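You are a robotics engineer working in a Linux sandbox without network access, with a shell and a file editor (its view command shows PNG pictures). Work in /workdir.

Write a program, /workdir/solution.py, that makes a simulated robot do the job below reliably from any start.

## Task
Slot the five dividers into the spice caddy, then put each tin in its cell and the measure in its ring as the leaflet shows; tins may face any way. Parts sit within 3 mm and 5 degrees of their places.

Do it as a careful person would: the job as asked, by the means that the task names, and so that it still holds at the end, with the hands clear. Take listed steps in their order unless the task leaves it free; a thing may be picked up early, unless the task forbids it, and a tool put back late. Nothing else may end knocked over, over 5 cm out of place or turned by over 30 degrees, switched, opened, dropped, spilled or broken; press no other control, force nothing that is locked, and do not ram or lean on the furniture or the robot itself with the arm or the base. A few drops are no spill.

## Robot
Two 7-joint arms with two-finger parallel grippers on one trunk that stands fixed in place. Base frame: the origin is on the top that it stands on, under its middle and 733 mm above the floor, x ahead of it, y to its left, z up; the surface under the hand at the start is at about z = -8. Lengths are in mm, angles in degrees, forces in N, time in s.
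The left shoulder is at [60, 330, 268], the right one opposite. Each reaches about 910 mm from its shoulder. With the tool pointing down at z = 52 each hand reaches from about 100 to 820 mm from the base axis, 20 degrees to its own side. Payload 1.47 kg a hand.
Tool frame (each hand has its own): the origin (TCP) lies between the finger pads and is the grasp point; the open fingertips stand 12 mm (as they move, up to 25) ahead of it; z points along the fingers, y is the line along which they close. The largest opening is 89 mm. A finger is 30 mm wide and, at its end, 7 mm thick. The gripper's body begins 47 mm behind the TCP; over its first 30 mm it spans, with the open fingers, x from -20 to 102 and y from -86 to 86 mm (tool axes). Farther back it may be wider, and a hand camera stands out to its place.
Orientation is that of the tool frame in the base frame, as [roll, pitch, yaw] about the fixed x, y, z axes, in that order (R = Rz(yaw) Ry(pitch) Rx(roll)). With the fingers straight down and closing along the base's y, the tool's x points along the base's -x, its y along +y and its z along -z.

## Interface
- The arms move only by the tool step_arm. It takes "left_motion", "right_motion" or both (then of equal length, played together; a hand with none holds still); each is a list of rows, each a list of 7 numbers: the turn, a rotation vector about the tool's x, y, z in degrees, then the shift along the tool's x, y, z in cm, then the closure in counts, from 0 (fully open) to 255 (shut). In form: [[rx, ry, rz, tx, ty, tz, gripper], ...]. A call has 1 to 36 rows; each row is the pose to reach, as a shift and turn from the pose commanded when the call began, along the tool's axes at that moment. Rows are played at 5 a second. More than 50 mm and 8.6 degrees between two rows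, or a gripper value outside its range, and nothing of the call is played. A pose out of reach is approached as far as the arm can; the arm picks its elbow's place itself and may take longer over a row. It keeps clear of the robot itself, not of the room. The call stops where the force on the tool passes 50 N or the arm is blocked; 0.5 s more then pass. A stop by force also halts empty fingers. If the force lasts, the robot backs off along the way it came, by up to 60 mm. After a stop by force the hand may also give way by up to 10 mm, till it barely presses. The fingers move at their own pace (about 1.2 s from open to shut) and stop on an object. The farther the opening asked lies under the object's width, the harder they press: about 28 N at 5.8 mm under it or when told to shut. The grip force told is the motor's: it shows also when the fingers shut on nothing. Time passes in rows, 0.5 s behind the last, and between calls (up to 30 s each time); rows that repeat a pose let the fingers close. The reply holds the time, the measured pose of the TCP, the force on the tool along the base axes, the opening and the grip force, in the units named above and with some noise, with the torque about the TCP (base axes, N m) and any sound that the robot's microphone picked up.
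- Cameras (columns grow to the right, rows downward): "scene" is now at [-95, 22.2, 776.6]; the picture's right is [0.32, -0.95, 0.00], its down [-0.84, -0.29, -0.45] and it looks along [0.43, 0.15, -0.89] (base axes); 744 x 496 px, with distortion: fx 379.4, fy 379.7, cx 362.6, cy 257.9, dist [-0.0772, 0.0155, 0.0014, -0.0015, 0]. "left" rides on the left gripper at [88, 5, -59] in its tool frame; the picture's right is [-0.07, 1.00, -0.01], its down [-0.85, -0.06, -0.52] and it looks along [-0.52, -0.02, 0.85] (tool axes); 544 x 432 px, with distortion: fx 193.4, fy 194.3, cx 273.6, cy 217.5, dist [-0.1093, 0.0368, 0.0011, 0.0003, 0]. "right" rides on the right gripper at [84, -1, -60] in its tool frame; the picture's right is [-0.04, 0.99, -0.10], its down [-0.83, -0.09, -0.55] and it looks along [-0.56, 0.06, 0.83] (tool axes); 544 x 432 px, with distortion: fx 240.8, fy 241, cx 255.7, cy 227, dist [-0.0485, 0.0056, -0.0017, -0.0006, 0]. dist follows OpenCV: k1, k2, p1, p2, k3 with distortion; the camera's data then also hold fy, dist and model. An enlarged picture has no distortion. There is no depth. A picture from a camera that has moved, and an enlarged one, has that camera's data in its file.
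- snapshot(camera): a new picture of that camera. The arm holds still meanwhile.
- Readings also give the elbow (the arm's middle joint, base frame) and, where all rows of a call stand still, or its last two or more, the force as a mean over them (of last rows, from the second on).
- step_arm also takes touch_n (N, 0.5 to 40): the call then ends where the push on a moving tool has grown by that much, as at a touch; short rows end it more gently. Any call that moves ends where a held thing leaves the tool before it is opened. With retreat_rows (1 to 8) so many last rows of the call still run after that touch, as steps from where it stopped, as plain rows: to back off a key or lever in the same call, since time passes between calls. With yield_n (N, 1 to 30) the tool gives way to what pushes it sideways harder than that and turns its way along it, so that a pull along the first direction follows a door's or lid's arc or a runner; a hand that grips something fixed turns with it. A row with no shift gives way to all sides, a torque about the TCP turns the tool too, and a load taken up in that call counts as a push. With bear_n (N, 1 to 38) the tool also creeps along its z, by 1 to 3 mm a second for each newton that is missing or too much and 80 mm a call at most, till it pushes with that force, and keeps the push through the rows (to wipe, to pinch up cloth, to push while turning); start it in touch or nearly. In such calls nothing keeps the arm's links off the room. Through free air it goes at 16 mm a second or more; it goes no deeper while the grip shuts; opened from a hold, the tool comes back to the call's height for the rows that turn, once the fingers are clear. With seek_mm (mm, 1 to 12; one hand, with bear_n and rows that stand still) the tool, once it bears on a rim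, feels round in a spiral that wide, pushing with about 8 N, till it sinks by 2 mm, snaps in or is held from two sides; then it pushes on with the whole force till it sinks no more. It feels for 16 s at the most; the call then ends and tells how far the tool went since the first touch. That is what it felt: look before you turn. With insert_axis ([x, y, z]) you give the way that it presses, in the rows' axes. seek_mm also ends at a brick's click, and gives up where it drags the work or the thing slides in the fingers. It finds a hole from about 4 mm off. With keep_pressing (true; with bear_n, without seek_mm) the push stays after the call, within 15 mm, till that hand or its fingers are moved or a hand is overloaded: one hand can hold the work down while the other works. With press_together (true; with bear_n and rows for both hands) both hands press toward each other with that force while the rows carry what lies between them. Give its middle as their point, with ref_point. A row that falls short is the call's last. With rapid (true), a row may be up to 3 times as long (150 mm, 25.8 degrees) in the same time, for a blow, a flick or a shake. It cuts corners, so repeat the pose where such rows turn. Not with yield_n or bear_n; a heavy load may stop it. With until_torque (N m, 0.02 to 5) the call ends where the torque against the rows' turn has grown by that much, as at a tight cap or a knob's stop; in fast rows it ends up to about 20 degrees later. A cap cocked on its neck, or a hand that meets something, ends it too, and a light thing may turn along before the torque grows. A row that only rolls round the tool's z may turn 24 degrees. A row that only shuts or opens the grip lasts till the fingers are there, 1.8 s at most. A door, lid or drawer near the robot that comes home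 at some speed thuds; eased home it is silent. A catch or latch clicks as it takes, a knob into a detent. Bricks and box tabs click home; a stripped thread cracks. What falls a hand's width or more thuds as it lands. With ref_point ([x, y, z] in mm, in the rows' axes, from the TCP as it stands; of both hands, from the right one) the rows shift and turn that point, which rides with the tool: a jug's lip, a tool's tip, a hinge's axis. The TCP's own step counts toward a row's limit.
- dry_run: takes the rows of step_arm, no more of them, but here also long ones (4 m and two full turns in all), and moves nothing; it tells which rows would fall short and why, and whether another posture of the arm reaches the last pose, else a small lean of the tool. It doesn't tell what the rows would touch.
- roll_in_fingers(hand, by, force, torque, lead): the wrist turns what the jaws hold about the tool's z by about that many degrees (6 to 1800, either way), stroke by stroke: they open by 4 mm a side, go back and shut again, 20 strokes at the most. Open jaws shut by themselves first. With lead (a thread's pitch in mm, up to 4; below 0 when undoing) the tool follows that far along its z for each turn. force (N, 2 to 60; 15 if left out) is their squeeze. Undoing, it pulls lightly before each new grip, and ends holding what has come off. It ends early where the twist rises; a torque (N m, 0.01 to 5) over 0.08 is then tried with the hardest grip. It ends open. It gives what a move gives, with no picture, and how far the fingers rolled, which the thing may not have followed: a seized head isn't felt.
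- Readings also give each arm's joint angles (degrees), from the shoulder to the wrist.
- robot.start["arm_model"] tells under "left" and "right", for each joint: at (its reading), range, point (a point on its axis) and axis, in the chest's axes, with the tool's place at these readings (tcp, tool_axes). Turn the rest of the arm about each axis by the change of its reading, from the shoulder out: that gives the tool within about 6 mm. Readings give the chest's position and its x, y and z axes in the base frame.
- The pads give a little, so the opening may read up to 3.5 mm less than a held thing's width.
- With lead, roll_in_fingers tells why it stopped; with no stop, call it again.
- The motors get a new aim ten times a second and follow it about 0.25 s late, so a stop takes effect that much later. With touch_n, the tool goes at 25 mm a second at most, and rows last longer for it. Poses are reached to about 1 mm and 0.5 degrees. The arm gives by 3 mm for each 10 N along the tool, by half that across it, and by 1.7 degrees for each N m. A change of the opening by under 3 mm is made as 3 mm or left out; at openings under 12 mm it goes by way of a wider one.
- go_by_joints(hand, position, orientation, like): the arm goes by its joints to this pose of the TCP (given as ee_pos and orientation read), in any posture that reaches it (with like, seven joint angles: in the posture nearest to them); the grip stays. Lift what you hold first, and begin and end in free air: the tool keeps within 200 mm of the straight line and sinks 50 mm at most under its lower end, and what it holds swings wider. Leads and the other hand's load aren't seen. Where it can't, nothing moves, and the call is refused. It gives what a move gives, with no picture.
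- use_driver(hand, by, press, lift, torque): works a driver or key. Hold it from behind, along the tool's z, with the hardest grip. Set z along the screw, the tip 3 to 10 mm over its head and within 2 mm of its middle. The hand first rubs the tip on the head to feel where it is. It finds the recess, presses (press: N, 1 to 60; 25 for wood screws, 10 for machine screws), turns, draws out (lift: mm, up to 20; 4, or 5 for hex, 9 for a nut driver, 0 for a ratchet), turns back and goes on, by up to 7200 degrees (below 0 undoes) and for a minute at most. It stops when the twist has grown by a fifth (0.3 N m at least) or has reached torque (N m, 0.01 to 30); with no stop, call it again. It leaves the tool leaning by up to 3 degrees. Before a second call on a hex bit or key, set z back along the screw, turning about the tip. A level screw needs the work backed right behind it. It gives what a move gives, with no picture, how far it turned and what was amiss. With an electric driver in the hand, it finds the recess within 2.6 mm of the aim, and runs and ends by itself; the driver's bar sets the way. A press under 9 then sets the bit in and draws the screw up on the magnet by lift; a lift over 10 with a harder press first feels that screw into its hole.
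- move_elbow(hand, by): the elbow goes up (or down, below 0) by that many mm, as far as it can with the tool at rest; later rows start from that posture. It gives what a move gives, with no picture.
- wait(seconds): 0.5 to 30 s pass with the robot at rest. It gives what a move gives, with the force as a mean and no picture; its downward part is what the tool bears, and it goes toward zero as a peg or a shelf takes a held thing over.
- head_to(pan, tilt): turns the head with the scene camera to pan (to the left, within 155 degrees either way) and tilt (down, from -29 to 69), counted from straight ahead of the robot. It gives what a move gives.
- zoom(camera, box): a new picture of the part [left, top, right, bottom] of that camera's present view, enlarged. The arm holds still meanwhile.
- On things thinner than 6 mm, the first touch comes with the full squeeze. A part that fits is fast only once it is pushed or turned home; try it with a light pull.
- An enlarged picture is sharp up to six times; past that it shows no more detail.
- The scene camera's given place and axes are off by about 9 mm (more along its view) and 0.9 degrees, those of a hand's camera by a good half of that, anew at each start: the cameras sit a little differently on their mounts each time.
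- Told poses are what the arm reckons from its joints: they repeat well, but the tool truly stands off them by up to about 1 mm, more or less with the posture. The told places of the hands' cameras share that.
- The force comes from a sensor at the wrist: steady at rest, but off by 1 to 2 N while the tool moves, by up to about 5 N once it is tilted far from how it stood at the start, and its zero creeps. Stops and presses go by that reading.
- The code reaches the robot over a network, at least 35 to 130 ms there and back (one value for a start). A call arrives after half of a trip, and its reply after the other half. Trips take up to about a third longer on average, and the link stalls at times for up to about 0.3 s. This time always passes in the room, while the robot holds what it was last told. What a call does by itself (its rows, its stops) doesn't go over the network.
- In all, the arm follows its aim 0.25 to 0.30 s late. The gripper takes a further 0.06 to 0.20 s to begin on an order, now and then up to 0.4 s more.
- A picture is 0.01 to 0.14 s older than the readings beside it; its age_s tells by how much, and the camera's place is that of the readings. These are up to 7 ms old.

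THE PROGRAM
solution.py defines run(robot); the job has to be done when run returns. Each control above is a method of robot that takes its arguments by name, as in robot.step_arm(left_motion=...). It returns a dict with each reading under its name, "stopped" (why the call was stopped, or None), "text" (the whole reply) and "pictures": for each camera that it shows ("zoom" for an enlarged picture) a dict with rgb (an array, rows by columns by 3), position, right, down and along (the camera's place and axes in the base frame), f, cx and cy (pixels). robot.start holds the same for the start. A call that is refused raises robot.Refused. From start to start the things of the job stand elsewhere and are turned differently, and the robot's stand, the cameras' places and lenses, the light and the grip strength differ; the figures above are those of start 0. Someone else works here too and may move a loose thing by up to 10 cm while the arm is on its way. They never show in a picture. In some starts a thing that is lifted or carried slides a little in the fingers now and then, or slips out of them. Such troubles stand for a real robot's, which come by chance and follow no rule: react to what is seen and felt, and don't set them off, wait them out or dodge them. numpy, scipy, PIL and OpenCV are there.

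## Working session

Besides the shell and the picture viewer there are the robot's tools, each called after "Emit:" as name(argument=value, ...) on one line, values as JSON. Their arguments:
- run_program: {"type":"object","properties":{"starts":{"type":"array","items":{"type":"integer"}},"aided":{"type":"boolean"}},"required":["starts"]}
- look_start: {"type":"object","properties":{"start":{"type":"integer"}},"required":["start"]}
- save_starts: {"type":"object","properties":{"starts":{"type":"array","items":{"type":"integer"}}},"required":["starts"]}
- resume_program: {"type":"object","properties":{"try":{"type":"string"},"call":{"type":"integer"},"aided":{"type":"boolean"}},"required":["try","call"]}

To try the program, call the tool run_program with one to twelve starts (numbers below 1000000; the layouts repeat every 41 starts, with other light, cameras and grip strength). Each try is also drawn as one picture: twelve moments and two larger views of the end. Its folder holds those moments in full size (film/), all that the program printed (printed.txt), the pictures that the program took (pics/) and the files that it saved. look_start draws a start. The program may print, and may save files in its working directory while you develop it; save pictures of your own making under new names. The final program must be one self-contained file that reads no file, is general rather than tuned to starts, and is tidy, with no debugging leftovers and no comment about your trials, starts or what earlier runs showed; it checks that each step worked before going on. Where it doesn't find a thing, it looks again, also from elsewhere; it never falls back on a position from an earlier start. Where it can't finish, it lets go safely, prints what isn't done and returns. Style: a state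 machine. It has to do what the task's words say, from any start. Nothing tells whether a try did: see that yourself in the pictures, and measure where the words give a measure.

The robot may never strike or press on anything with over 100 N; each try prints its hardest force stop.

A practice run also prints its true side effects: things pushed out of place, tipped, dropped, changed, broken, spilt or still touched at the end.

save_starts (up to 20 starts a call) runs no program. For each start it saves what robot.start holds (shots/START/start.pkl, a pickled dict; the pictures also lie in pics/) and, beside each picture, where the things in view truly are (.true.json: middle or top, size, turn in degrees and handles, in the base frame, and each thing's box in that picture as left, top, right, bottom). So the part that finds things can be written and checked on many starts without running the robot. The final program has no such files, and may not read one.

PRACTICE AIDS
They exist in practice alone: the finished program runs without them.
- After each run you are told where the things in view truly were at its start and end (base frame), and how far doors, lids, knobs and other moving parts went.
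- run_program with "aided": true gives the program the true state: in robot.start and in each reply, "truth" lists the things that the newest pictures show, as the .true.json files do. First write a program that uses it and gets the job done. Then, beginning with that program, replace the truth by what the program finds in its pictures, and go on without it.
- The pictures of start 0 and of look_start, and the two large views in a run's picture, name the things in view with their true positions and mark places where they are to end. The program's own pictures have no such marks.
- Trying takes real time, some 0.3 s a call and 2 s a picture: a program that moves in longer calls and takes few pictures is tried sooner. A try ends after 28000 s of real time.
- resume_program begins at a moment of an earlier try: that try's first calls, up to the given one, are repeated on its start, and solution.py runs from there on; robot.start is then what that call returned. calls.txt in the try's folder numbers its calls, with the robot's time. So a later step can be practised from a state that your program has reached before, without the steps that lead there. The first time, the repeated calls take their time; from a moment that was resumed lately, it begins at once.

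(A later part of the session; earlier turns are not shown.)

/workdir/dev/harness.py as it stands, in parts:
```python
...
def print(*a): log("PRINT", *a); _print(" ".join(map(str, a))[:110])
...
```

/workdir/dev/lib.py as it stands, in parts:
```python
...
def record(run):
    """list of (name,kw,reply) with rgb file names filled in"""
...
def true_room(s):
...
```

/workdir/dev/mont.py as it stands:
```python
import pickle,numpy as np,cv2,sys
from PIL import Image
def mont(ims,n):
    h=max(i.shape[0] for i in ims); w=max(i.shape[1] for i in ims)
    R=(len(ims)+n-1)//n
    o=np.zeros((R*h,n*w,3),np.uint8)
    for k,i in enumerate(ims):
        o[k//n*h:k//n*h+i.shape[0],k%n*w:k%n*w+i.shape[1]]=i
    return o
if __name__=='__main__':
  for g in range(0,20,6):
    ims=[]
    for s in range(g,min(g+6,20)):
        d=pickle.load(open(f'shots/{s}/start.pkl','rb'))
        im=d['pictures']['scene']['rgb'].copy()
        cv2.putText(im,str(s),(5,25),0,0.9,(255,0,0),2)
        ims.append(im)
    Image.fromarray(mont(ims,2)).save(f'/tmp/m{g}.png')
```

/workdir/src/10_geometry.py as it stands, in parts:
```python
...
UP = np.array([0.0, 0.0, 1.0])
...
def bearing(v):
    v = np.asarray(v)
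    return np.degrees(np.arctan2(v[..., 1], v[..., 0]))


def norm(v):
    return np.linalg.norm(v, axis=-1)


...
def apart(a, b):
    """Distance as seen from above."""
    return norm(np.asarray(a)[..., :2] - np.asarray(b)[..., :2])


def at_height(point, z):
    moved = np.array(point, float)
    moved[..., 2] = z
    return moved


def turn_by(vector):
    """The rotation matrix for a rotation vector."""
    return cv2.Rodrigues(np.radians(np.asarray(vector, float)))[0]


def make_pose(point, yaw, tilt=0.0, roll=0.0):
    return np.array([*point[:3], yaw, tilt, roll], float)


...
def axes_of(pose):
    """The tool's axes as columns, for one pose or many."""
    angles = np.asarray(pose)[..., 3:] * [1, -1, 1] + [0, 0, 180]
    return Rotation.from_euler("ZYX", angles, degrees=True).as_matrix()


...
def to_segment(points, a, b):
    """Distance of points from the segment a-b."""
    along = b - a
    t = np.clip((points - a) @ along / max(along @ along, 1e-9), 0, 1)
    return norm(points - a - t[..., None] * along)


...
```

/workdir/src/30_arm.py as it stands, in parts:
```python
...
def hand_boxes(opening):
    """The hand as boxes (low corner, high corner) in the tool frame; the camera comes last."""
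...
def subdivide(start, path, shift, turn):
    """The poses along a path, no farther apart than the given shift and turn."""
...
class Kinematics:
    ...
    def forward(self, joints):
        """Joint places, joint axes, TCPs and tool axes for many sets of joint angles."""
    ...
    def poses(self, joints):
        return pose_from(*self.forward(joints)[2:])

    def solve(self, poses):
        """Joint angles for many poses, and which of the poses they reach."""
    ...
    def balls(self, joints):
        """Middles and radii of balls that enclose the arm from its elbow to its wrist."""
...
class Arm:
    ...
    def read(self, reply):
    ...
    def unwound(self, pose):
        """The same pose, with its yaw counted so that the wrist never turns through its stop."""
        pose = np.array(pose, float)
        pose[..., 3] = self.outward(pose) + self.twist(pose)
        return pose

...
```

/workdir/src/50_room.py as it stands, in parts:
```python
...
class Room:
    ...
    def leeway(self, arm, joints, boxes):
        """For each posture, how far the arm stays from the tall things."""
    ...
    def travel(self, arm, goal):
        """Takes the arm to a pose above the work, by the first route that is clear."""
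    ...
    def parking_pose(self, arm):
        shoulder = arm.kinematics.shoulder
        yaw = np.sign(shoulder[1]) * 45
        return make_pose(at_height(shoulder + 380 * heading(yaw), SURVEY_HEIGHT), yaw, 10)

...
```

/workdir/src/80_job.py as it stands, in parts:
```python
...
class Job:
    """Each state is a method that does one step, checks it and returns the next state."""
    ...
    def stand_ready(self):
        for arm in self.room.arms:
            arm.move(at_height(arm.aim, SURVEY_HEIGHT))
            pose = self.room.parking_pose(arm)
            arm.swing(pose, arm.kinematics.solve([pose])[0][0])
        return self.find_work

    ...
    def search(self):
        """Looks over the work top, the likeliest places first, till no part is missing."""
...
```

```bash
cd /workdir && cat dev/lib.py dev/harness.py dev/build.py dev/ed.py dev/l.sh dev/v.py dev/simplan.py
```

```text
import sys,glob,json,pickle,os,time
sys.path.insert(0,'/workdir/dev')
from mont import mont
from PIL import Image
for _f in sorted(glob.glob('/workdir/src/*.py')): exec(compile(open(_f).read(),_f,'exec'))
np.set_printoptions(precision=2,suppress=True,linewidth=200)
def log(*a): print(*a)
def loadpic(f):
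    d=json.load(open(f[:-4]+'.json')); d['rgb']=np.array(Image.open(f).convert('RGB')); return d
def show(ims,n=3,f='/tmp/m.png'):
    o=[]
    for i in ims:
        i=np.asarray(i)
        if i.ndim==2: i=np.dstack([(i-i.min())/(np.ptp(i.astype(float))+1e-9)*255]*3) if i.dtype!=bool else np.dstack([i*255]*3)
        o.append(np.clip(i,0,255).astype('u1'))
    Image.fromarray(mont(o,n)).save(f)
def draw(view,pts,im=None,col=(255,0,0),sc=1,r=0):
    if im is None:
        im=cv2.resize(view.rgb*(0.6+0.4*view.free[...,None]),None,fx=sc,fy=sc,interpolation=cv2.INTER_CUBIC).clip(0,255).astype('u1')
    for p in view.project(np.reshape(pts,(-1,3))):
        p=(p+.5)*sc-.5
        if np.abs(p).max()<1e4: cv2.circle(im,(int(round(p[0])),int(round(p[1]))),r,col,-1)
    return im
def label(im,t,pos=(3,14),col=(255,0,0),s=.5):
    im=np.ascontiguousarray(np.clip(im,0,255).astype('u1')); cv2.putText(im,str(t),(int(pos[0]),int(pos[1])),0,s,col,1); return im
def record(run):
    """list of (name,kw,reply) with rgb file names filled in"""
    run=run if '/' in run else '/workdir/runs/'+run
    f=open(run+'/rec.pkl','rb'); R=[]
    while True:
        try: R.append(pickle.load(f))
        except EOFError: break
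    files=sorted(glob.glob(run+'/pics/*.png'),key=lambda x:int(os.path.basename(x).split('_')[0]))
    by={}
    for x in files: by.setdefault(os.path.basename(x)[:-4].split('_')[1],[]).append(x)
    need={}
    for n,kw,r in R:
        if isinstance(r,dict):
            for k,p in r['pictures'].items(): need.setdefault(k,[]).append(p)
    for k in need:
        if len(need[k])!=len(by.get(k,[])): print('pic count',k,len(need[k]),len(by.get(k,[])))
        for p,x in zip(need[k][::-1],by.get(k,[])[::-1]): p['file']=x
    return R
def full(r):
    r=dict(r); r['pictures']={k:dict(p,rgb=np.array(Image.open(p['file']).convert('RGB'))) for k,p in r['pictures'].items()}
    return r
def truth(s):
    th={}
    for k in (s%41,s%41+41):
      for c in ['scene','left','right']:
        f=f'/workdir/shots/{k}/pics/000_{c}.true.json'
        if os.path.exists(f):
            for t in json.load(open(f))['things']:
                if not any(u['name']==t['name'] and apart(u['centre'],t['centre'])<5 for u in th.values()): th[len(th)]=t
    return list(th.values())
class Fake:
    class Refused(Exception): pass
def views_of(run,mounts=None):
    """arms and the hand views of a recorded run; each view has .side .pose .call .opening"""
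    R=record(run); r=Fake(); r.start=full(R[0][2]); V=[]; f=f'/workdir/runs/{run}/first.txt'; n=int(open(f).read()) if os.path.exists(f) else 0
    arms={a.side:a for a in state(run,n,r).room.arms} if n else {s:Arm(r,s) for s in('left','right')}
    for name,kw,rep in R[1:]:
        if not isinstance(rep,dict): continue
        n+=1
        for s,a in arms.items():
            if s+'_ee_pos' in rep: a.read(rep)
        if name in('snapshot','zoom') and kw['camera'] in arms:
            a=arms[kw['camera']]; V.append(Lazy(a,rep,n,name))
    return arms,V
class Lazy:
    def __init__(s,a,rep,n,name): s.arm=a; s.side=a.side; s.pose=a.pose.copy(); s.opening=a.opening; s.rep=rep; s.call=n; s.name=name
    def __call__(s):
        a=s.arm; p=list(full(s.rep)['pictures'].values())[0]; a.pose,a.opening=s.pose,s.opening
        a.robot.snapshot=lambda camera:{'pictures':{camera:p}}
        v=a.look(); v.call=s.call; v.side=s.side; v.pose=s.pose; return v
def true_caddy(s):
    t=[t for t in truth(s) if t['name'].startswith('bamboo')][0]; k=t['size'][0]/300
    return at_height(t['centre']-20*k*heading(t['yaw']),t['foot_top_z'][1]),t['yaw'],k,t['foot_top_z'][0]
S7=[1,3,4,8,10,13,16,22,28,29,30,37]
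import re
def calibrated(run,key='calibrated'):
    arms,L=views_of(run); cad={}
    for l in open(f'/workdir/runs/{run}/log.txt'):
        if '] '+key in l:
            side=l.split()[3]; n=[float(x) for x in re.findall(r'-?\d+\.?\d*',l.split(side)[1])]
            arms[side].mount=np.array(n[-6:]); cad[side]=Caddy(n[1:4],turn_by(UP*n[4]),n[5]/100)
    return arms,{l.call:l for l in L},cad
def grid(im,n):
    im=im.copy(); im[::n,::4]=(0,0,255); im[::4,::n]=(0,0,255); return im
def ray(v,px):
    K=np.array([[v.focal[0],0,v.centre[0]],[0,v.focal[1],v.centre[1]],[0,0,1]])
    u=cv2.undistortPoints(np.array([[px]],float),K,v.distortion)[0,0]; return unit(v.axes@np.r_[u,1])
def tri(*a):
    A=np.zeros((3,3));b=np.zeros(3)
    for v,px in a: d=ray(v,px); M=np.eye(3)-np.outer(d,d); A+=M; b+=M@v.place
    return np.linalg.solve(A,b)
NAMES='caraway cayenne cinnamon fennel garlic juniper nigella oregano paprika poppy sumac turmeric'.split()
def true_room(s):
    r=Fake(); r.start=pickle.load(open(f'/workdir/shots/{s}/start.pkl','rb')); room=Room(r)
    p,yaw,k,tz=true_caddy(s); room.caddy=Caddy(p,turn_by(UP*yaw),k)
    f=f'/workdir/dev/leaf{s}.pkl'
    if not os.path.exists(f):
        V=[View(r.start['pictures']['scene'])]+[a.lens for a in room.arms]
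        L=find_leaflet(V,room.caddy,tz); pickle.dump(L and (L.place,L.axes),open(f,'wb'))
    L=pickle.load(open(f,'rb')); room.leaflet=L and Leaflet(*L,1.0); sg=1 if tz>-90 else -1
    if not L or abs(wrap(room.leaflet.yaw+90*sg))>16: room.leaflet=Leaflet(at_height(p+[190*sg,0,0],tz),turn_by(-90*sg*UP),1.0)
    for t in truth(s):
        kind=Tin if t['name'].endswith(' tin') else LongDivider if 'long' in t['name'] else ShortDivider if 'short' in t['name'] else Measure if 'measure' in t['name'] else None
        if kind:
            ax=turn_by(UP*t['yaw'])@turn_by([0,t['tilt'],0]); q=kind(t['centre']+ax[:,2]*kind.HEIGHT*k/2,ax,k); q.true=t['name']; room.parts.append(q)
    room.seats=list_seats(NAMES)
    return room

import io,zlib
class _U(pickle.Unpickler):
    def persistent_load(s,p): return globals()[p[1]] if p[0]=='c' else s.robot if p[0]=='r' else np.zeros(p[1],np.float32)
def states(run):
    f=open(f'/workdir/runs/{run}/states.pkl','rb'); S=[]
    while True:
        try: S.append(pickle.load(f))
        except EOFError: return S
def state(run,call,robot=None):
    """the job as it was when it last entered a state at or before that call"""
    n,name,b=[s for s in states(run) if s[0]<=call][-1]
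    u=_U(io.BytesIO(zlib.decompress(b))); u.robot=robot or Fake(); job=Job.__new__(Job); job.__dict__.update(u.load()); job.entered=(n,name); return job
_VC={}
def view_at(run,call):
    """job and calibrated view of the picture taken at that call"""
    if run not in _VC: _VC[run]={l.call:l for l in views_of(run)[1]}
    l=_VC[run][call]; job=state(run,call-1); arm=[a for a in job.room.arms if a.side==l.side][0]; l.arm=arm
    return job,arm,l()
def outline_on(v,things,sc=1,cols=((255,0,0),(0,255,0),(0,80,255))):
    im=None
    for t,c in zip(things,itertools.cycle(cols)):
        p,_,_,sh=map(np.concatenate,zip(*t.outline(t.local(v.place)))); im=draw(v,t.world(p[sh]),im,c,sc,1)
    return im


# ---- development harness
import pickle as _pickle, os as _os, sys as _sys, traceback as _tb, io as _io, zlib as _zlib, base64 as _b64
np.set_printoptions(precision=2, suppress=True, linewidth=220)
_LOG = open("log.txt", "w", buffering=1); _N = [0, 0.0]; _ST = open("states.pkl", "wb"); _print = print
def log(*a):
    _print(f"[{_N[0]} {_N[1]:.0f}s]", *[round(float(x), 2) if isinstance(x, (float, np.floating)) else x for x in a], file=_LOG)
def print(*a): log("PRINT", *a); _print(" ".join(map(str, a))[:110])
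class _P(_pickle.Pickler):
    def persistent_id(s, o):
        if isinstance(o, type) and globals().get(o.__name__) is o: return ("c", o.__name__)
        if isinstance(o, _Recorder): return ("r", 0)
        if isinstance(o, np.ndarray) and o.dtype == np.float32 and o.size > 1e5: return ("z", o.shape)
class _U(_pickle.Unpickler):
    def persistent_load(s, p): return globals()[p[1]] if p[0] == "c" else s.robot if p[0] == "r" else np.zeros(p[1], np.float32)
def _enter(job, state):
    global _RESUME
    if _RESUME:
        u = _U(_io.BytesIO(_zlib.decompress(_b64.b85decode(_RESUME[2])))); u.robot = job.robot; old = u.load()
        for new, o in zip([job.room] + job.room.arms, [old["room"]] + old["room"].arms): o.__dict__ = {**new.__dict__, **o.__dict__}
        job.__dict__.update(old); _N[0] = _RESUME[0]; state = getattr(job, _RESUME[1]); _RESUME = None
        open("first.txt", "w").write(str(_N[0]))
    b = _io.BytesIO(); _P(b).dump(job.__dict__); _pickle.dump((_N[0], state.__name__, _zlib.compress(b.getvalue())), _ST); _ST.flush()
    log(state.__name__)
    return state
class _Recorder:
    def __init__(s, robot):
        s._r = robot; s.start = robot.start; s.Refused = robot.Refused; s._f = open("rec.pkl", "wb"); s._dump("start", {}, robot.start)
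    def _dump(s, name, kw, r):
        if isinstance(r, dict):
            r = dict(r); r["pictures"] = {k: {a: (b if a != "rgb" else 0) for a, b in p.items()} for k, p in r.get("pictures", {}).items()}
        _pickle.dump((name, kw, r), s._f); s._f.flush()
    def __getattr__(s, name):
        f = getattr(s._r, name)
        def call(**kw):
            try: r = f(**kw)
            except s.Refused as e:
                s._dump(name, kw, str(e)); log("REFUSED", name, e); raise
            _N[0] += 1; _N[1] = r.get("t", _N[1]); s._dump(name, kw, r); s.last = r
            for k in r:
                if "sound" in k or "hear" in k: log("  SOUND", k, r[k])
            return r
        return call
_run = run
def run(robot):
    t0 = _os.times()
    try:
        if _RESUME:
            job = Job.__new__(Job); job.robot = _Recorder(robot)
            try: job.__init__(job.robot)
            except Exception: job.room = Room.__new__(Room); job.room.arms = []
            job.run()
        else: _run(_Recorder(robot))
    except Exception:
        log(_tb.format_exc()); _print("CRASH", _tb.format_exc()[-300:])
    t1 = _os.times(); log("real", t1.elapsed - t0.elapsed, "cpu", t1.user - t0.user)
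# build.py [final] [run:call] [extra.py ...]
import glob,sys,pickle,base64
s=''.join(open(f).read() for f in sorted(glob.glob('/workdir/src/*.py')))
if 'final' in sys.argv: s=''.join(l for l in s.splitlines(True) if '#dbg' not in l).rstrip()+'\n'
else:
    blob=None
    for a in sys.argv[1:]:
        if ':' in a:
            run,call=a.split(':'); f=open(f'/workdir/runs/{run}/states.pkl','rb')
            while True:
                try: n,name,b=pickle.load(f)
                except EOFError: break
                if n==int(call) and blob is None: blob=(n,name,base64.b85encode(b).decode()); print('resume at',n,name,len(b))
            assert blob
        else: s+=open(a).read()
    s+=f'\n_RESUME={blob!r}\n'+open('/workdir/dev/harness.py').read()
compile(s,'solution.py','exec')
open('/workdir/solution.py','w').write(s); print(len(s.splitlines()),'lines')
"""helpers for editing the sources"""
import re,glob
def _file(key): return glob.glob(f'/workdir/src/{key}*.py')[0]
def sub(key,a,b):
    f=_file(key); s=open(f).read(); assert s.count(a)==1,(s.count(a),a); open(f,'w').write(s.replace(a,b))
def redef(key,name,text,nth=0):
    """replace def/class `name` (with its body) by text"""
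    f=_file(key); L=open(f).read().split('\n')
    i=[k for k,l in enumerate(L) if re.match(rf'\s*(def|class) {name}\b',l)][nth]
    ind=len(L[i])-len(L[i].lstrip()); j=i+1
    while j<len(L) and (not L[j].strip() or len(L[j])-len(L[j].lstrip())>ind): j+=1
    while not L[j-1].strip(): j-=1
    if text.strip(): L[i:j]=text.strip('\n').split('\n')
    else: del L[i-1:j+(ind==0)]
    open(f,'w').write('\n'.join(L))
#!/bin/bash
# l.sh run pattern [width] [from] [to]
grep -E "$2" /workdir/runs/$1/log.txt | sed -E 's/ +/ /g; s/\[ /[/g; s/ \]/]/g; s/np\.int64//g; s/^\[([0-9]+) [0-9]+s\]/\1/; s/True/T/g; s/False/F/g; s/([0-9]{2}\.[0-9])[0-9]/\1/g; s/\b0\.([0-9])/.\1/g' | awk -v a=${4:-0} -v b=${5:-99999} '$1+0>=a && $1+0<=b' | cut -c1-${3:-150}
# python3 dev/v.py ncols scale run:call,call,... ...
exec(open('/workdir/dev/lib.py').read())
n=int(sys.argv[1]); sc=float(sys.argv[2]); ims=[]
for a in sys.argv[3:]:
    run,calls=a.split(':'); arms,L=views_of(run)
    for c in calls.split(','):
        lo,hi=(list(map(int,c.split('-')))*2)[:2]
        for l in L:
            if lo<=l.call<=hi:
                v=l(); im=cv2.resize(v.rgb,None,fx=sc,fy=sc,interpolation=cv2.INTER_AREA if sc<1 else cv2.INTER_CUBIC); ims.append(label(im,f'{run[4:]} {l.call}'))
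show(ims,n)
exec(open('/workdir/dev/lib.py').read())
log=lambda *a:0
for s in map(int,sys.argv[1:]):
    room=true_room(s); out=[]; t0=time.time()
    for seat in room.seats:
        C=[p for p in room.parts if type(p) is seat.kind and (seat.kind is not Tin or p.true.startswith(seat.colour))]
        if C:
            T=[t for t in (plan_transfer(room,p,seat.part(room.caddy),room.arms) for p in C[:1]) if t]
            if T:
                t=T[0]; room.working=t.arm; out.append(f"{t.arm.side[0]}{t.place[4]:.0f}"+(f"@{t.hold.local([0,0,18])[0]:.0f}" if "div" in seat.name else "")+(f"/{t.cost:.0f}" if t.cost>9 else ''))
            else:
                who=lambda x:''.join(a.side[0] for a in room.arms if any(best_grip(room,a,x,h,room.low_things(x.place,C[0]))[0]<1e9 for _,h in C[0].holds(a)))
                out.append(f"NONE({who(C[0])}>{who(seat.part(room.caddy))})")
            room.parts.remove(C[0])
        seat.filled=True
    print(s,' '.join(out).replace('-0','0'),f'{time.time()-t0:.0f}s',flush=True)
```

```bash
cd /workdir && dev/l.sh 017_start0 "." 150 300 | tail -60
```

```text
390 route [[193.4 40.8 161.9 48.0 10. -0.]
391 REFUSED go_by_joints it found no way there; nothing moved
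391 route [[322.9 94.0 161.9 48.0 10. -0.]
392 REFUSED go_by_joints it found no way there; nothing moved
392 route [[406.1 128.2 161.9 48.0 10. -0.]
393 REFUSED go_by_joints it found no way there; nothing moved
393 TROUBLE the right arm has no clear way to where it is needed
393 recover
398 caddy [-.04 .03 .02] .01 1.0 ((63), (52))
398 put_back
403 stopped right stopped in row 14 (right hand): the force on the tool changed by as much as was asked; the commanded pose now lies on the row's line
403 put back [1.14 .92 .03 -.1 .1 0.] stopped in row 14 (right hand): the force on the tool changed by as much as was asked; the commanded pose now li
405 choose
405 colours [.25 .27 .34] [.45 .12 .21 .11 .07 .09 .18 .09 .21] [.45 .29 .26 .4 .48 .79 .3 .61 .41]
405 PLAN tin 1 of row 1 right .99 T [318.9 -80.5 61.2 45. 0. -0.] [233.8 260.7 67.9 21.1 0. -0.]
405 approach
408 close [.71 .08 -.01] .0 .99 [82.2 103.5 161.6] [50.8 70.3 123.6]
408 grasp
411 grip 45.9 46.3 [.49 .43 -.06 -.1 .1 .1] [-.3 -.4 .8]
413 carry
413 REFUSED go_by_joints it found no way there; nothing moved
413 route [[258.5 67.4 162. 48.0 10. -0.]
414 REFUSED go_by_joints it found no way there; nothing moved
414 route [[193.8 40.7 162. 48.0 10. -0.]
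415 REFUSED go_by_joints it found no way there; nothing moved
415 route [[323.2 94.2 162. 48.0 10. -0.]
416 REFUSED go_by_joints it found no way there; nothing moved
416 route [[406.3 128.6 162. 48.0 10. -0.]
417 REFUSED go_by_joints it found no way there; nothing moved
417 TROUBLE the right arm has no clear way to where it is needed
417 recover
422 caddy [-.2 -.02 -.01] .0 1.0 ((63), (52))
422 put_back
427 stopped right stopped in row 15 (right hand): the force on the tool changed by as much as was asked; the commanded pose now lies on the row's line
427 put back [.49 .33 .04 .1 .2 -.1] stopped in row 15 (right hand): the force on the tool changed by as much as was asked; the commanded pose now lie
429 choose
429 colours [.25 .27 .34] [.45 .12 .21 .11 .07 .09 .18 .09 .21] [.45 .29 .26 .4 .48 .79 .3 .61 .41]
429 PLAN tin 1 of row 1 right .99 T [319.7 -80.4 61.2 45. 0. -0.] [233.6 260.8 67.9 21.1 0. -0.]
429 approach
432 close [.3 -.56 .15] .0 .99 [82.2 103.5 161.6] [50. 69.2 122.5]
432 grasp
435 grip 45.9 46.3 [.08 .42 .38 .1 .2 -0.] [0. 0. .8]
437 carry
437 REFUSED go_by_joints it found no way there; nothing moved
437 route [[258.5 67.2 161.9 48.0 10. -0.]
438 REFUSED go_by_joints it found no way there; nothing moved
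438 route [[193.9 40.3 161.9 48.0 10. -0.]
439 REFUSED go_by_joints it found no way there; nothing moved
439 route [[323.2 94.0 161.9 48.0 10. -0.]
440 REFUSED go_by_joints it found no way there; nothing moved
440 route [[406.3 128.4 161.9 48.0 10. -0.]
441 REFUSED go_by_joints it found no way there; nothing moved
441 TROUBLE the right arm has no clear way to where it is needed
441 PRINT Giving up: the right arm has no clear way to where it is needed.
441 put_back
446 stopped right stopped in row 14 (right hand): the force on the tool changed by as much as was asked; the commanded pose now lies on the row's line
446 put back [.58 .72 .18 -0. -.2 .1] stopped in row 14 (right hand): the force on the tool changed by as much as was asked; the commanded pose now li
448 finish
449 PRINT Not done: tin 1 of row 1, tin 1 of row 2, tin 2 of row 2, tin 3 of row 2, tin 4 of row 2, tin 1 of row 3, tin 2 of row 3, tin 3 of row 3, ti
449 real 868.5 cpu 32.3
```

```bash
cd /workdir && cat > /tmp/a.py <<'E'
exec(open('/workdir/dev/lib.py').read())
R=record('017_start0'); n=0;k=0
for name,kw,r in R[1:]:
    if isinstance(r,dict): n+=1; last=r
    else:
        k+=1
        if k<3: print(n,name,{a:np.round(b,1) if a!='hand' else b for a,b in kw.items()},r); print(last['left_ee_pos'],last['left_elbow'],last['left_joint angles'])
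for name,kw,r in R[1:]:
    if isinstance(r,dict) and name=='go_by_joints' and kw['hand']=='right' and kw['position'][1]>120 and kw['position'][0]<330: print('ok',np.round(kw['position']),np.round(kw['orientation']),r['right_elbow'])
E
python3 /tmp/a.py; dev/l.sh 017_start0 "PLAN|CHECK|TROUBLE" 150 0 350; ls runs/017_start0 runs/017_start0/film
```

```text
341 go_by_joints {'hand': 'right', 'position': array([197.5, 214.6, 147.3]), 'orientation': array([180., -20.,  51.]), 'like': array([ 77.6,  12.7,  -0. , 121.5, -18.3,  29.1,  41.3])} it found no way there; nothing moved
[328.7, 598.7, 380.2] [0.9, 271.2, 553.9] [-45.0, -26.5, 0.0, 120.0, -0.1, 76.6, 0.2]
342 go_by_joints {'hand': 'right', 'position': array([197.5, 214.6, 147.3]), 'orientation': array([180., -20.,  51.]), 'like': array([ 77.6,  12.7,  -0. , 121.5, -18.3,  29.1,  41.3])} it found no way there; nothing moved
[328.6, 598.7, 380.1] [0.9, 271.2, 553.9] [-45.0, -26.5, 0.0, 120.0, -0.1, 76.6, 0.2]
ok [307. 257. 178.] [180. -25. -51.] [126.0, -69.8, 397.0]
ok [309. 176. 158.] [180.   0.   4.] [132.1, -190.1, 521.1]
ok [282. 131. 261.] [180. -35.  64.] [50.2, -337.9, 565.1]
ok [302. 172. 141.] [180.  -5.  64.] [123.0, -201.9, 528.9]
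ok [307. 175. 161.] [180.  -5. 179.] [138.0, -188.9, 517.9]
ok [307. 172. 104.] [180.   0.  64.] [136.9, -177.1, 511.1]
ok [281. 120. 277.] [180. -20.  64.] [60.0, -326.0, 566.0]
ok [282. 120. 277.] [180. -20.  64.] [60.9, -325.0, 565.9]
ok [281. 120. 277.] [180. -20.  64.] [61.0, -323.8, 566.0]
93 PLAN long divider 2 left 3.37 T [348.2 563.6 33.8 3.44 .18 -0.] [328.4 133.3 40.2 -16.4 0. -0.]
128 PLAN long divider 1 left 2.38 T [345.7 610.6 33.5 3.27 .19 -0.] [345.9 193.3 40.0 -16.4 0. -0.]
160 PLAN short divider 3 left 1.27 T [325.7 421.3 33.9 3.19 -.13 0.] [367.0 154.4 40.1 -106.4 0. -0.]
194 PLAN short divider 2 left 1.24 T [334.1 516.2 33.8 16.5 .11 -0.] [307.3 172.3 40.1 -106.4 0. -0.]
228 PLAN short divider 1 left 4.02 T [326.6 468.2 34.6 3.26 -11.8 -0.] [246.5 186.0 41.2 -106.4 -12. -0.]
261 PLAN tin 4 of row 1 left .82 T [393.3 -145.9 61.0 -30. 0. -0.] [416.6 205.9 68.1 -16.4 0. -0.]
285 CHECK [1.15 .37 .31] .0 1.0
285 PLAN tin 3 of row 1 left .76 T [498.3 -123.1 61.1 -45. 0. -0.] [355.3 224.4 67.9 -16.4 0. -0.]
308 CHECK [1.6 .99 -.75] .0 .89
308 PLAN tin 2 of row 1 left 2.29 T [308.5 -260.7 61.9 -67.5 -12. -0.] [299.3 240.9 68.5 -23.9 -12. -0.]
331 CHECK [1.54 .65 -.59] .0 1.0
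331 PLAN tin 1 of row 1 right 1.99 T [318.6 -79.1 60.7 45. 0. -0.] [234.1 259.8 68.2 21.0 0. -0.]
345 TROUBLE the right arm has no clear way to where it is needed
runs/017_start0:
calls.txt
film
film.png
log.txt
pics
printed.txt
rec.pkl
solution.py
states.pkl

runs/017_start0/film:
00_0s.png
01_25s.png
02_68s.png
03_92s.png
04_121s.png
05_179s.png
06_225s.png
07_310s.png
08_386s.png
09_479s.png
10_660s.png
11_715s.png
```

```bash
cd /workdir && cat > dev/x_dry.py <<'E'

def run(robot):
    import pickle
    job = Job(robot); job.stand_ready(); room = job.room; rng = np.random.default_rng(0); out = []
    for arm in room.arms:
        sg = np.sign(arm.kinematics.shoulder[1])
        room.travel(arm, make_pose([400, 0, 320], -sg * 40, 0))
        P = np.c_[rng.uniform(80, 330, 6000), -sg * rng.uniform(-450, 400, 6000), rng.uniform(40, 200, 6000), rng.uniform(-180, 180, 6000), rng.uniform(-25, 36, 6000), np.zeros(6000)]
        P = arm.unwound(P)
        J, ok = arm.kinematics.solve(P); ok &= np.abs(J[:, 6]) < 128
        P, J = P[ok][:1500], J[ok][:1500]
        L = room.leeway(arm, J, hand_boxes(52))
        for p, j, l in list(zip(P[L > 0], J[L > 0], L[L > 0]))[:250]:
            rows = arm.rows(subdivide(arm.aim, [p], 150, 40))
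            try: r = robot.dry_run(**{arm.side + "_motion": rows}); t = r["text"]
            except robot.Refused as e: t = "REFUSED " + str(e)
            out.append((arm.side, p, j, l, t))
    pickle.dump(out, open("dry.pkl", "wb"))
E
python3 dev/build.py dev/x_dry.py
```

```text
1930 lines
```

Emit:
run_program(starts=[0], aided=true)

```text
start 0: the program ran to its end; ended at 94 s after 507 calls; force stops 0; side effects: none; picture: runs/018_start0/film.png
truly, at the start (base frame, mm): bamboo spice caddy middle [326.0, 167.0, 12.0], turned -16.0 degrees; long caddy divider middle [313.0, 608.0, 11.0], turned -177.0 degrees; long caddy divider middle [316.0, 561.0, 11.0], turned -177.0 degrees; short caddy divider middle [333.0, 515.0, 11.0], turned -164.0 degrees; short caddy divider middle [322.0, 467.0, 11.0], turned -177.0 degrees; short caddy divider middle [324.0, 420.0, 11.0], turned -177.0 degrees; caraway tin middle [318.0, -80.0, 26.0], turned 67.0 degrees; cayenne tin middle [306.0, -257.0, 26.0], turned 86.0 degrees; cinnamon tin middle [497.0, -124.0, 26.0], turned 53.0 degrees; fennel tin middle [392.0, -146.0, 26.0], turned 141.0 degrees; garlic tin middle [500.0, -220.0, 26.0], turned 54.0 degrees; juniper tin middle [252.0, -150.0, 26.0], turned -114.0 degrees; nigella tin middle [196.0, -242.0, 22.0], turned 167.0 degrees; oregano tin middle [324.0, -168.0, 26.0], turned -100.0 degrees; paprika tin middle [136.0, -80.0, 22.0], turned 69.0 degrees; poppy tin middle [475.0, -32.0, 26.0], turned -156.0 degrees
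truly, at the end (base frame, mm): bamboo spice caddy middle [326.0, 167.0, 12.0], turned -16.0 degrees; long caddy divider middle [313.0, 608.0, 11.0], turned -177.0 degrees; long caddy divider middle [316.0, 561.0, 11.0], turned -177.0 degrees; short caddy divider middle [333.0, 515.0, 11.0], turned -164.0 degrees; short caddy divider middle [322.0, 467.0, 11.0], turned -177.0 degrees; short caddy divider middle [324.0, 420.0, 11.0], turned -177.0 degrees; caraway tin middle [318.0, -80.0, 26.0], turned 67.0 degrees; cayenne tin middle [306.0, -257.0, 26.0], turned 86.0 degrees; cinnamon tin middle [497.0, -124.0, 26.0], turned 53.0 degrees; fennel tin middle [392.0, -146.0, 26.0], turned 141.0 degrees; garlic tin middle [500.0, -220.0, 26.0], turned 54.0 degrees; juniper tin middle [252.0, -150.0, 26.0], turned -114.0 degrees; nigella tin middle [196.0, -242.0, 22.0], turned 167.0 degrees; oregano tin middle [324.0, -168.0, 26.0], turned -100.0 degrees; paprika tin middle [136.0, -80.0, 22.0], turned 69.0 degrees; poppy tin middle [475.0, -32.0, 26.0], turned -156.0 degrees
```

```bash
cd /workdir && cat > /tmp/a.py <<'E'
exec(open('/workdir/dev/lib.py').read())
D=pickle.load(open('runs/018_start0/dry.pkl','rb'))
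from collections import Counter
C=Counter(re.sub(r'-?\d+\.?\d*','N',d[4])[:330] for d in D)
for k,v in C.most_common(8): print(v,k)
E
python3 /tmp/a.py
```

```text
441 every row is in reach
30 left hand would fall short: row N (row N: the arm would meet the other arm; short by N mm and N degrees; no clear posture reaches the last pose from here; it does with the tool turned by [N, N, N] degrees about the base axes)
22 right hand would fall short: row N (row N: the arm would meet the other arm; short by N mm and N degrees; no clear posture reaches the last pose from here; it does with the tool turned by [N, N, N] degrees about the base axes)
2 left hand would fall short: row N (row N: the arm would meet the other arm; short by N mm and N degrees; no clear posture reaches the last pose from here)
2 right hand would fall short: row N (row N: the arm would meet the other arm; short by N mm and N degrees; another posture of the arm reaches the last pose)
1 left hand would fall short: row N, N (row N: the arm would meet the other arm; short by N mm and N degrees; no clear posture reaches the last pose from here; it does with the tool turned by [N, N, N] degrees about the base axes)
1 left hand would fall short: row N (row N: the arm would meet the other arm; short by N mm and N degrees; another posture of the arm reaches the last pose)
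1 right hand would fall short: row N, N (row N: the arm would meet the other arm; short by N mm and N degrees; no clear posture reaches the last pose from here; it does with the tool turned by [N, N, N] degrees about the base axes)
```

```bash
cd /workdir && cat > /tmp/a.py <<'E'
exec(open('/workdir/dev/lib.py').read())
D=pickle.load(open('runs/018_start0/dry.pkl','rb'))
room=true_room(0); A={a.side:a for a in room.arms}
bad=np.array(['short' in d[4] for d in D])
rows=[]
for d,b in zip(D,bad):
    side,p,j,l,t=d; o=A['left' if side=='right' else 'right']
    rel=(p[:3]-at_height(o.kinematics.shoulder,0))
    if b or apart(rel,[0,0])<175:
        loc=-at_height(rel,0)@turn_by(UP*p[3])
        rows.append((apart(rel,[0,0]),f"{side[0]} {'BAD' if b else 'ok '} d={apart(rel,[0,0]):.0f} brg={bearing(rel):.0f} z={p[2]:.0f} baseinhand={bearing(loc):.0f} tilt={p[4]:.0f} lee={l:.0f} "+(re.search(r'short by (\d+)',t).group(1) if b else '')))
print('\n'.join(r[1] for r in sorted(rows)))
E
python3 /tmp/a.py | awk 'NR%1==0' | head -130
```

```text
l BAD d=109 brg=52 z=117 baseinhand=178 tilt=-15 lee=15 74
r BAD d=120 brg=-7 z=183 baseinhand=-152 tilt=-17 lee=13 43
r ok  d=122 brg=-13 z=90 baseinhand=-161 tilt=-15 lee=20 
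l BAD d=126 brg=4 z=69 baseinhand=-116 tilt=-9 lee=2 48
l BAD d=127 brg=72 z=48 baseinhand=-118 tilt=-3 lee=0 77
r BAD d=129 brg=-48 z=125 baseinhand=63 tilt=36 lee=17 34
r BAD d=130 brg=-57 z=60 baseinhand=125 tilt=-7 lee=0 53
l BAD d=133 brg=-31 z=145 baseinhand=106 tilt=-12 lee=3 71
l BAD d=134 brg=34 z=54 baseinhand=170 tilt=2 lee=12 62
l BAD d=134 brg=13 z=139 baseinhand=-58 tilt=17 lee=17 65
l BAD d=135 brg=78 z=189 baseinhand=-123 tilt=-4 lee=6 84
l BAD d=136 brg=59 z=69 baseinhand=-88 tilt=18 lee=2 47
r BAD d=138 brg=-57 z=134 baseinhand=46 tilt=34 lee=22 42
r ok  d=139 brg=-73 z=85 baseinhand=130 tilt=-16 lee=18 
r BAD d=142 brg=-59 z=152 baseinhand=141 tilt=-17 lee=26 35
l BAD d=142 brg=6 z=119 baseinhand=172 tilt=3 lee=16 69
r BAD d=143 brg=-12 z=59 baseinhand=95 tilt=6 lee=8 66
r BAD d=146 brg=-77 z=176 baseinhand=-49 tilt=22 lee=26 8
l BAD d=147 brg=39 z=163 baseinhand=35 tilt=15 lee=7 92
l BAD d=147 brg=1 z=111 baseinhand=-109 tilt=-1 lee=14 17
r BAD d=148 brg=-3 z=87 baseinhand=115 tilt=27 lee=3 80
r BAD d=148 brg=-22 z=104 baseinhand=79 tilt=-3 lee=12 46
l BAD d=149 brg=32 z=156 baseinhand=50 tilt=-10 lee=8 50
r BAD d=149 brg=-15 z=108 baseinhand=-153 tilt=-1 lee=22 47
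r ok  d=149 brg=9 z=56 baseinhand=65 tilt=9 lee=22 
l BAD d=151 brg=54 z=113 baseinhand=-22 tilt=28 lee=14 54
r ok  d=154 brg=12 z=125 baseinhand=-152 tilt=-22 lee=40 
r ok  d=155 brg=-75 z=98 baseinhand=123 tilt=-19 lee=34 
l BAD d=155 brg=-2 z=129 baseinhand=-172 tilt=12 lee=1 79
r BAD d=156 brg=-67 z=167 baseinhand=120 tilt=-14 lee=30 53
l ok  d=156 brg=14 z=74 baseinhand=-34 tilt=13 lee=12 
l ok  d=156 brg=-26 z=105 baseinhand=113 tilt=-20 lee=31 
r ok  d=157 brg=23 z=114 baseinhand=108 tilt=12 lee=10 
r ok  d=158 brg=-60 z=154 baseinhand=135 tilt=-21 lee=40 
r BAD d=159 brg=2 z=141 baseinhand=74 tilt=12 lee=27 86
l ok  d=161 brg=30 z=185 baseinhand=-159 tilt=-22 lee=40 
l BAD d=162 brg=2 z=55 baseinhand=-124 tilt=21 lee=16 70
l BAD d=163 brg=31 z=116 baseinhand=-102 tilt=27 lee=25 39
l BAD d=164 brg=61 z=174 baseinhand=-33 tilt=1 lee=10 42
l ok  d=164 brg=31 z=112 baseinhand=-126 tilt=-11 lee=37 
r BAD d=165 brg=-41 z=125 baseinhand=172 tilt=1 lee=40 41
r ok  d=165 brg=11 z=112 baseinhand=-118 tilt=-10 lee=39 
l BAD d=169 brg=53 z=195 baseinhand=-86 tilt=17 lee=21 65
r BAD d=170 brg=-69 z=142 baseinhand=102 tilt=-8 lee=37 57
r BAD d=171 brg=-72 z=95 baseinhand=-94 tilt=-6 lee=7 20
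l BAD d=172 brg=-17 z=197 baseinhand=177 tilt=22 lee=0 59
l ok  d=172 brg=26 z=103 baseinhand=130 tilt=-23 lee=40 
l BAD d=176 brg=19 z=190 baseinhand=-119 tilt=34 lee=25 63
l BAD d=180 brg=40 z=108 baseinhand=32 tilt=2 lee=25 73
l BAD d=182 brg=43 z=106 baseinhand=15 tilt=-8 lee=0 27
r BAD d=182 brg=-22 z=176 baseinhand=22 tilt=2 lee=16 8
r BAD d=182 brg=-33 z=105 baseinhand=-6 tilt=11 lee=24 56
r BAD d=183 brg=-69 z=191 baseinhand=80 tilt=6 lee=7 52
l BAD d=184 brg=49 z=129 baseinhand=-169 tilt=13 lee=21 39
l BAD d=187 brg=32 z=173 baseinhand=-73 tilt=-1 lee=40 41
l BAD d=189 brg=15 z=175 baseinhand=-14 tilt=-7 lee=5 24
l BAD d=192 brg=58 z=136 baseinhand=14 tilt=4 lee=23 63
r BAD d=194 brg=-34 z=179 baseinhand=138 tilt=29 lee=20 35
l BAD d=197 brg=56 z=146 baseinhand=21 tilt=-14 lee=10 76
r BAD d=198 brg=-54 z=138 baseinhand=44 tilt=-14 lee=39 22
l BAD d=204 brg=37 z=103 baseinhand=-150 tilt=22 lee=6 39
r BAD d=205 brg=-36 z=81 baseinhand=166 tilt=15 lee=25 30
l BAD d=211 brg=57 z=176 baseinhand=66 tilt=-21 lee=9 14
r BAD d=215 brg=-48 z=181 baseinhand=115 tilt=11 lee=40 9
r BAD d=217 brg=-4 z=122 baseinhand=-15 tilt=-24 lee=4 28
l BAD d=220 brg=-9 z=136 baseinhand=-171 tilt=27 lee=0 24
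l BAD d=220 brg=55 z=159 baseinhand=-2 tilt=9 lee=40 16
l BAD d=231 brg=50 z=41 baseinhand=-26 tilt=-23 lee=24 21
l BAD d=242 brg=46 z=63 baseinhand=-157 tilt=21 lee=36 22
r BAD d=245 brg=-11 z=185 baseinhand=-165 tilt=34 lee=16 24
r BAD d=246 brg=-60 z=69 baseinhand=5 tilt=-21 lee=40 27
l BAD d=267 brg=57 z=153 baseinhand=-147 tilt=31 lee=12 9
```

```bash
cd /workdir && cat > /tmp/a.py <<'E'
exec(open('/workdir/dev/lib.py').read())
D=pickle.load(open('runs/018_start0/dry.pkl','rb'))
room=true_room(0); A={a.side:a for a in room.arms}
for side in A:
    d=[x for x in D if x[0]==side]; bad=np.array(['short' in x[4] for x in d]); J=np.array([x[2] for x in d]); a=A[side]; o=A['left' if side=='right' else 'right']
    oj=o.kinematics.solve([room.parking_pose(o)])[0]; op,oa,_,_=o.kinematics.forward(oj); op=op[0]
    print(op.round(0).tolist(), oa[0,1])
    pl,ax,tcp,tool=a.kinematics.forward(J)
    segs={'fore':(pl[:,3],pl[:,5]),'wr':(pl[:,5],pl[:,6]),'hand':(pl[:,6],tcp-tool[:,:,2]*50)}
    osegs={'base':(at_height(op[0],0),op[1]),'upper':(op[1],op[3])}
    M={}
    for k,(p,q) in segs.items():
        pts=np.linspace(p,q,20,axis=1)
        for m,(u,v) in osegs.items(): M[k+'-'+m]=to_segment(pts,u,v).min(1)
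    for k in M: print(k,'ok min',np.sort(M[k][~bad])[:5],'bad max',np.sort(M[k][bad])[-5:])
    m=np.min(list(M.values()),0); print('all ok',np.sort(m[~bad])[:12],'bad',np.sort(m[bad])[-15:])
E
python3 /tmp/a.py
```

```text
[[60.0, -330.0, 268.0], [60.0, -330.0, 268.0], [-33.0, -237.0, 530.0], [0.0, -270.0, 554.0], [246.0, -515.0, 610.0], [246.0, -515.0, 610.0], [310.0, -580.0, 528.0]] [0.71 0.71 0.  ]
fore-base ok min [170.56 190.67 216.05 216.64 217.29] bad max [285.9  289.38 301.29 301.84 330.94]
fore-upper ok min [169.31 187.44 193.05 196.52 207.67] bad max [243.67 244.26 250.34 275.24 291.74]
wr-base ok min [169.73 176.44 182.01 185.72 186.14] bad max [200.55 201.21 207.51 217.18 246.53]
wr-upper ok min [169.31 176.44 182.22 187.62 189.2 ] bad max [199.14 203.99 204.44 218.36 241.46]
hand-base ok min [163.49 165.68 169.97 178.93 180.69] bad max [193.28 194.55 197.84 207.51 227.88]
hand-upper ok min [181.67 182.78 182.84 187.62 189.69] bad max [201.59 203.99 204.32 204.44 234.42]
all ok [163.49 165.68 169.31 169.97 178.93 180.69 185.52 187.43 189.2  190.25 190.75 192.29] bad [159.37 161.08 161.44 162.48 170.06 172.96 176.77 180.93 181.82 186.49 187.81 193.28 194.55 204.44 227.88]
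[[60.0, 330.0, 268.0], [60.0, 330.0, 268.0], [-33.0, 237.0, 530.0], [0.0, 270.0, 554.0], [245.0, 516.0, 610.0], [245.0, 516.0, 610.0], [310.0, 580.0, 528.0]] [-0.71  0.71  0.  ]
fore-base ok min [160.45 167.57 188.98 196.87 198.47] bad max [294.42 297.72 304.21 309.72 321.64]
fore-upper ok min [150.62 154.13 162.53 167.24 188.01] bad max [246.64 247.03 249.25 284.26 311.23]
wr-base ok min [142.24 157.13 158.84 167.95 170.42] bad max [196.26 199.34 205.8  211.33 212.35]
wr-upper ok min [142.24 154.13 158.59 162.15 162.53] bad max [193.07 201.36 201.38 205.21 211.97]
hand-base ok min [134.02 147.9  150.18 152.61 164.45] bad max [183.65 183.9  191.84 193.13 207.28]
hand-upper ok min [150.39 162.23 172.34 172.95 174.8 ] bad max [183.98 185.33 201.38 202.08 210.47]
all ok [134.02 142.24 147.9  152.61 154.13 162.53 164.45 169.43 170.62 170.62 174.8  176.78] bad [157.06 159.08 159.14 161.85 161.93 162.57 168.01 171.24 172.09 173.06 175.74 183.9  191.84 193.13 201.38]
```

View /workdir/runs/017_start7/film.png

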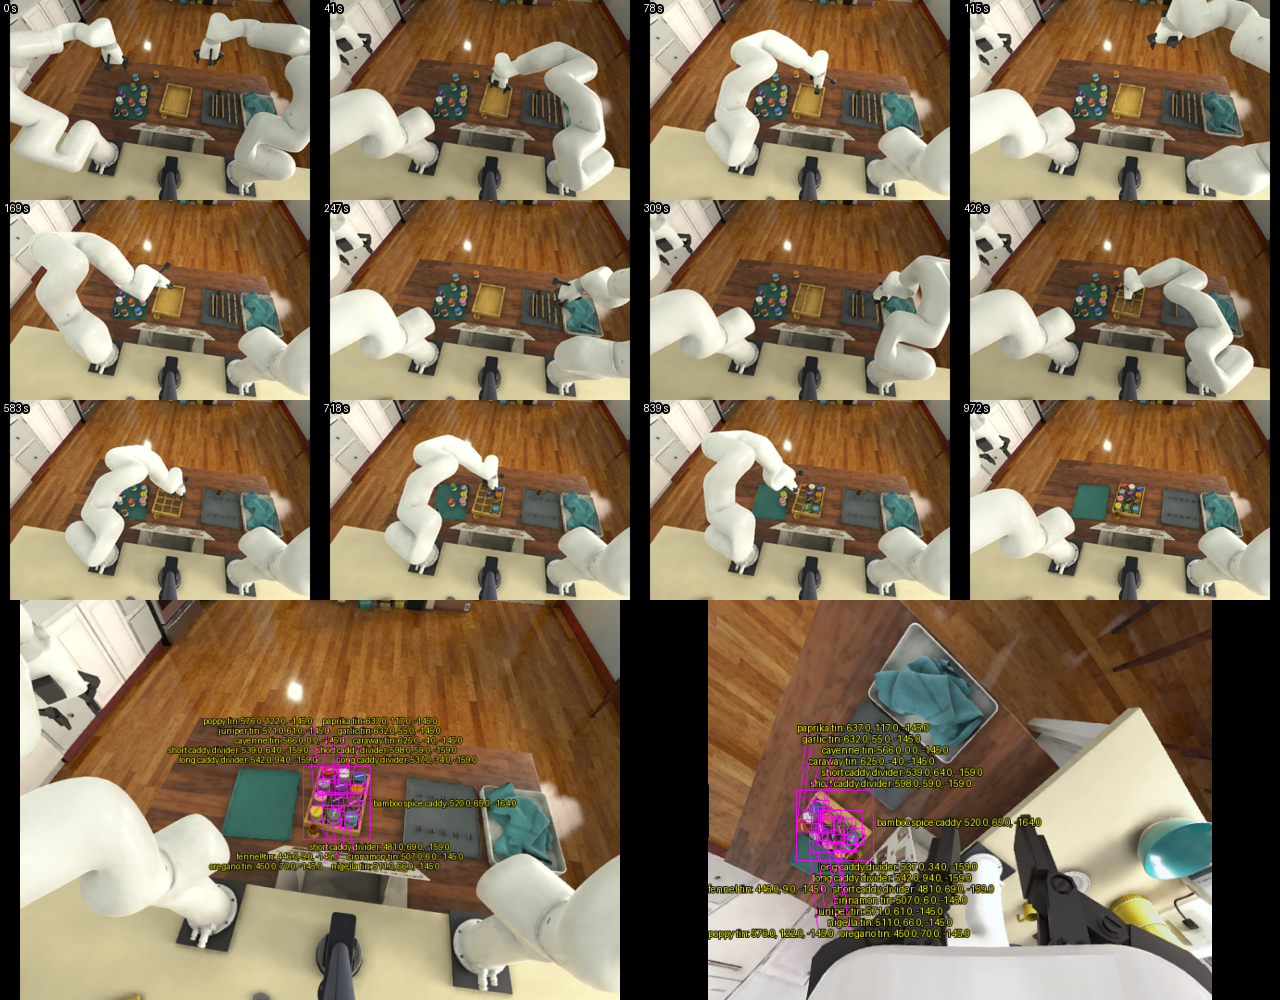

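```bash
cd /workdir && cat > /tmp/a.py <<'E'
exec(open('/workdir/dev/lib.py').read())
D=pickle.load(open('runs/018_start0/dry.pkl','rb'))
room=true_room(0); A={a.side:a for a in room.arms}
X=[];B=[];PP=[]
for side in A:
    d=[x for x in D if x[0]==side]; bad=np.array(['no clear' in x[4] for x in d]); J=np.array([x[2] for x in d]); a=A[side]; o=A['left' if side=='right' else 'right']
    oj=o.kinematics.solve([room.parking_pose(o)])[0]; op,oa,_,_=o.kinematics.forward(oj); op=op[0]
    PP.append((a,J,op,oa[0,1],bad))
res=[]
for s0,s1,r,ru in itertools.product((-40,-20,0),(20,40,60),(75,85,95,105),(50,65,80)):
    L=[];B=[]
    for a,J,op,ax,bad in PP:
        C=np.r_[op[1]+np.linspace(s0,s1,4)[:,None]*ax, np.linspace(op[1],op[3],6)]; R=np.r_[[r]*4,[ru]*6]
        m,rad=a.kinematics.balls(J)
        g=(norm(m[:,:,None]-C)-rad[:,None]-R).min((1,2))
        P=a.kinematics.poses(J); bx=hand_boxes(88)
        loc=np.einsum('pcj,pjk->pck',C[None]-P[:,None,:3],axes_of(P)); out=np.abs(loc[:,:,None]-bx.mean(1))-(bx[:,1]-bx[:,0])/2
        h=(norm(np.maximum(out,0)).min(2)-R).min(1)
        L+=list(np.minimum(g,h)); B+=list(bad)
    L=np.array(L);B=np.array(B); t=L[B].max(); res.append(((L[~B]<t).sum(),round(t),s0,s1,r,ru,np.sort(L[B])[-5:].round()))
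for r in sorted(res,key=lambda r:r[0])[:12]: print(r)
E
python3 /tmp/a.py
```

```text
(np.int64(33), 34, -20, 20, 75, 65, array([22., 27., 31., 34., 34.]))
(np.int64(33), 34, -20, 20, 75, 80, array([21., 22., 27., 31., 34.]))
(np.int64(33), 24, -20, 20, 85, 80, array([12., 17., 19., 21., 24.]))
(np.int64(34), 13, -40, 60, 75, 50, array([ 3.,  4.,  9., 11., 13.]))
(np.int64(34), 13, -40, 60, 75, 65, array([ 2.,  3.,  9., 11., 13.]))
(np.int64(34), 13, -40, 60, 75, 80, array([-3.,  3.,  9., 11., 13.]))
(np.int64(34), 3, -40, 60, 85, 50, array([-7., -6., -1.,  1.,  3.]))
(np.int64(34), 3, -40, 60, 85, 65, array([-7., -6., -1.,  1.,  3.]))
(np.int64(34), 3, -40, 60, 85, 80, array([-13.,  -7.,  -1.,   1.,   3.]))
(np.int64(34), -7, -40, 60, 95, 50, array([-17., -16., -11.,  -9.,  -7.]))
(np.int64(34), -7, -40, 60, 95, 65, array([-17., -16., -11.,  -9.,  -7.]))
(np.int64(34), -7, -40, 60, 95, 80, array([-17., -16., -11.,  -9.,  -7.]))
```

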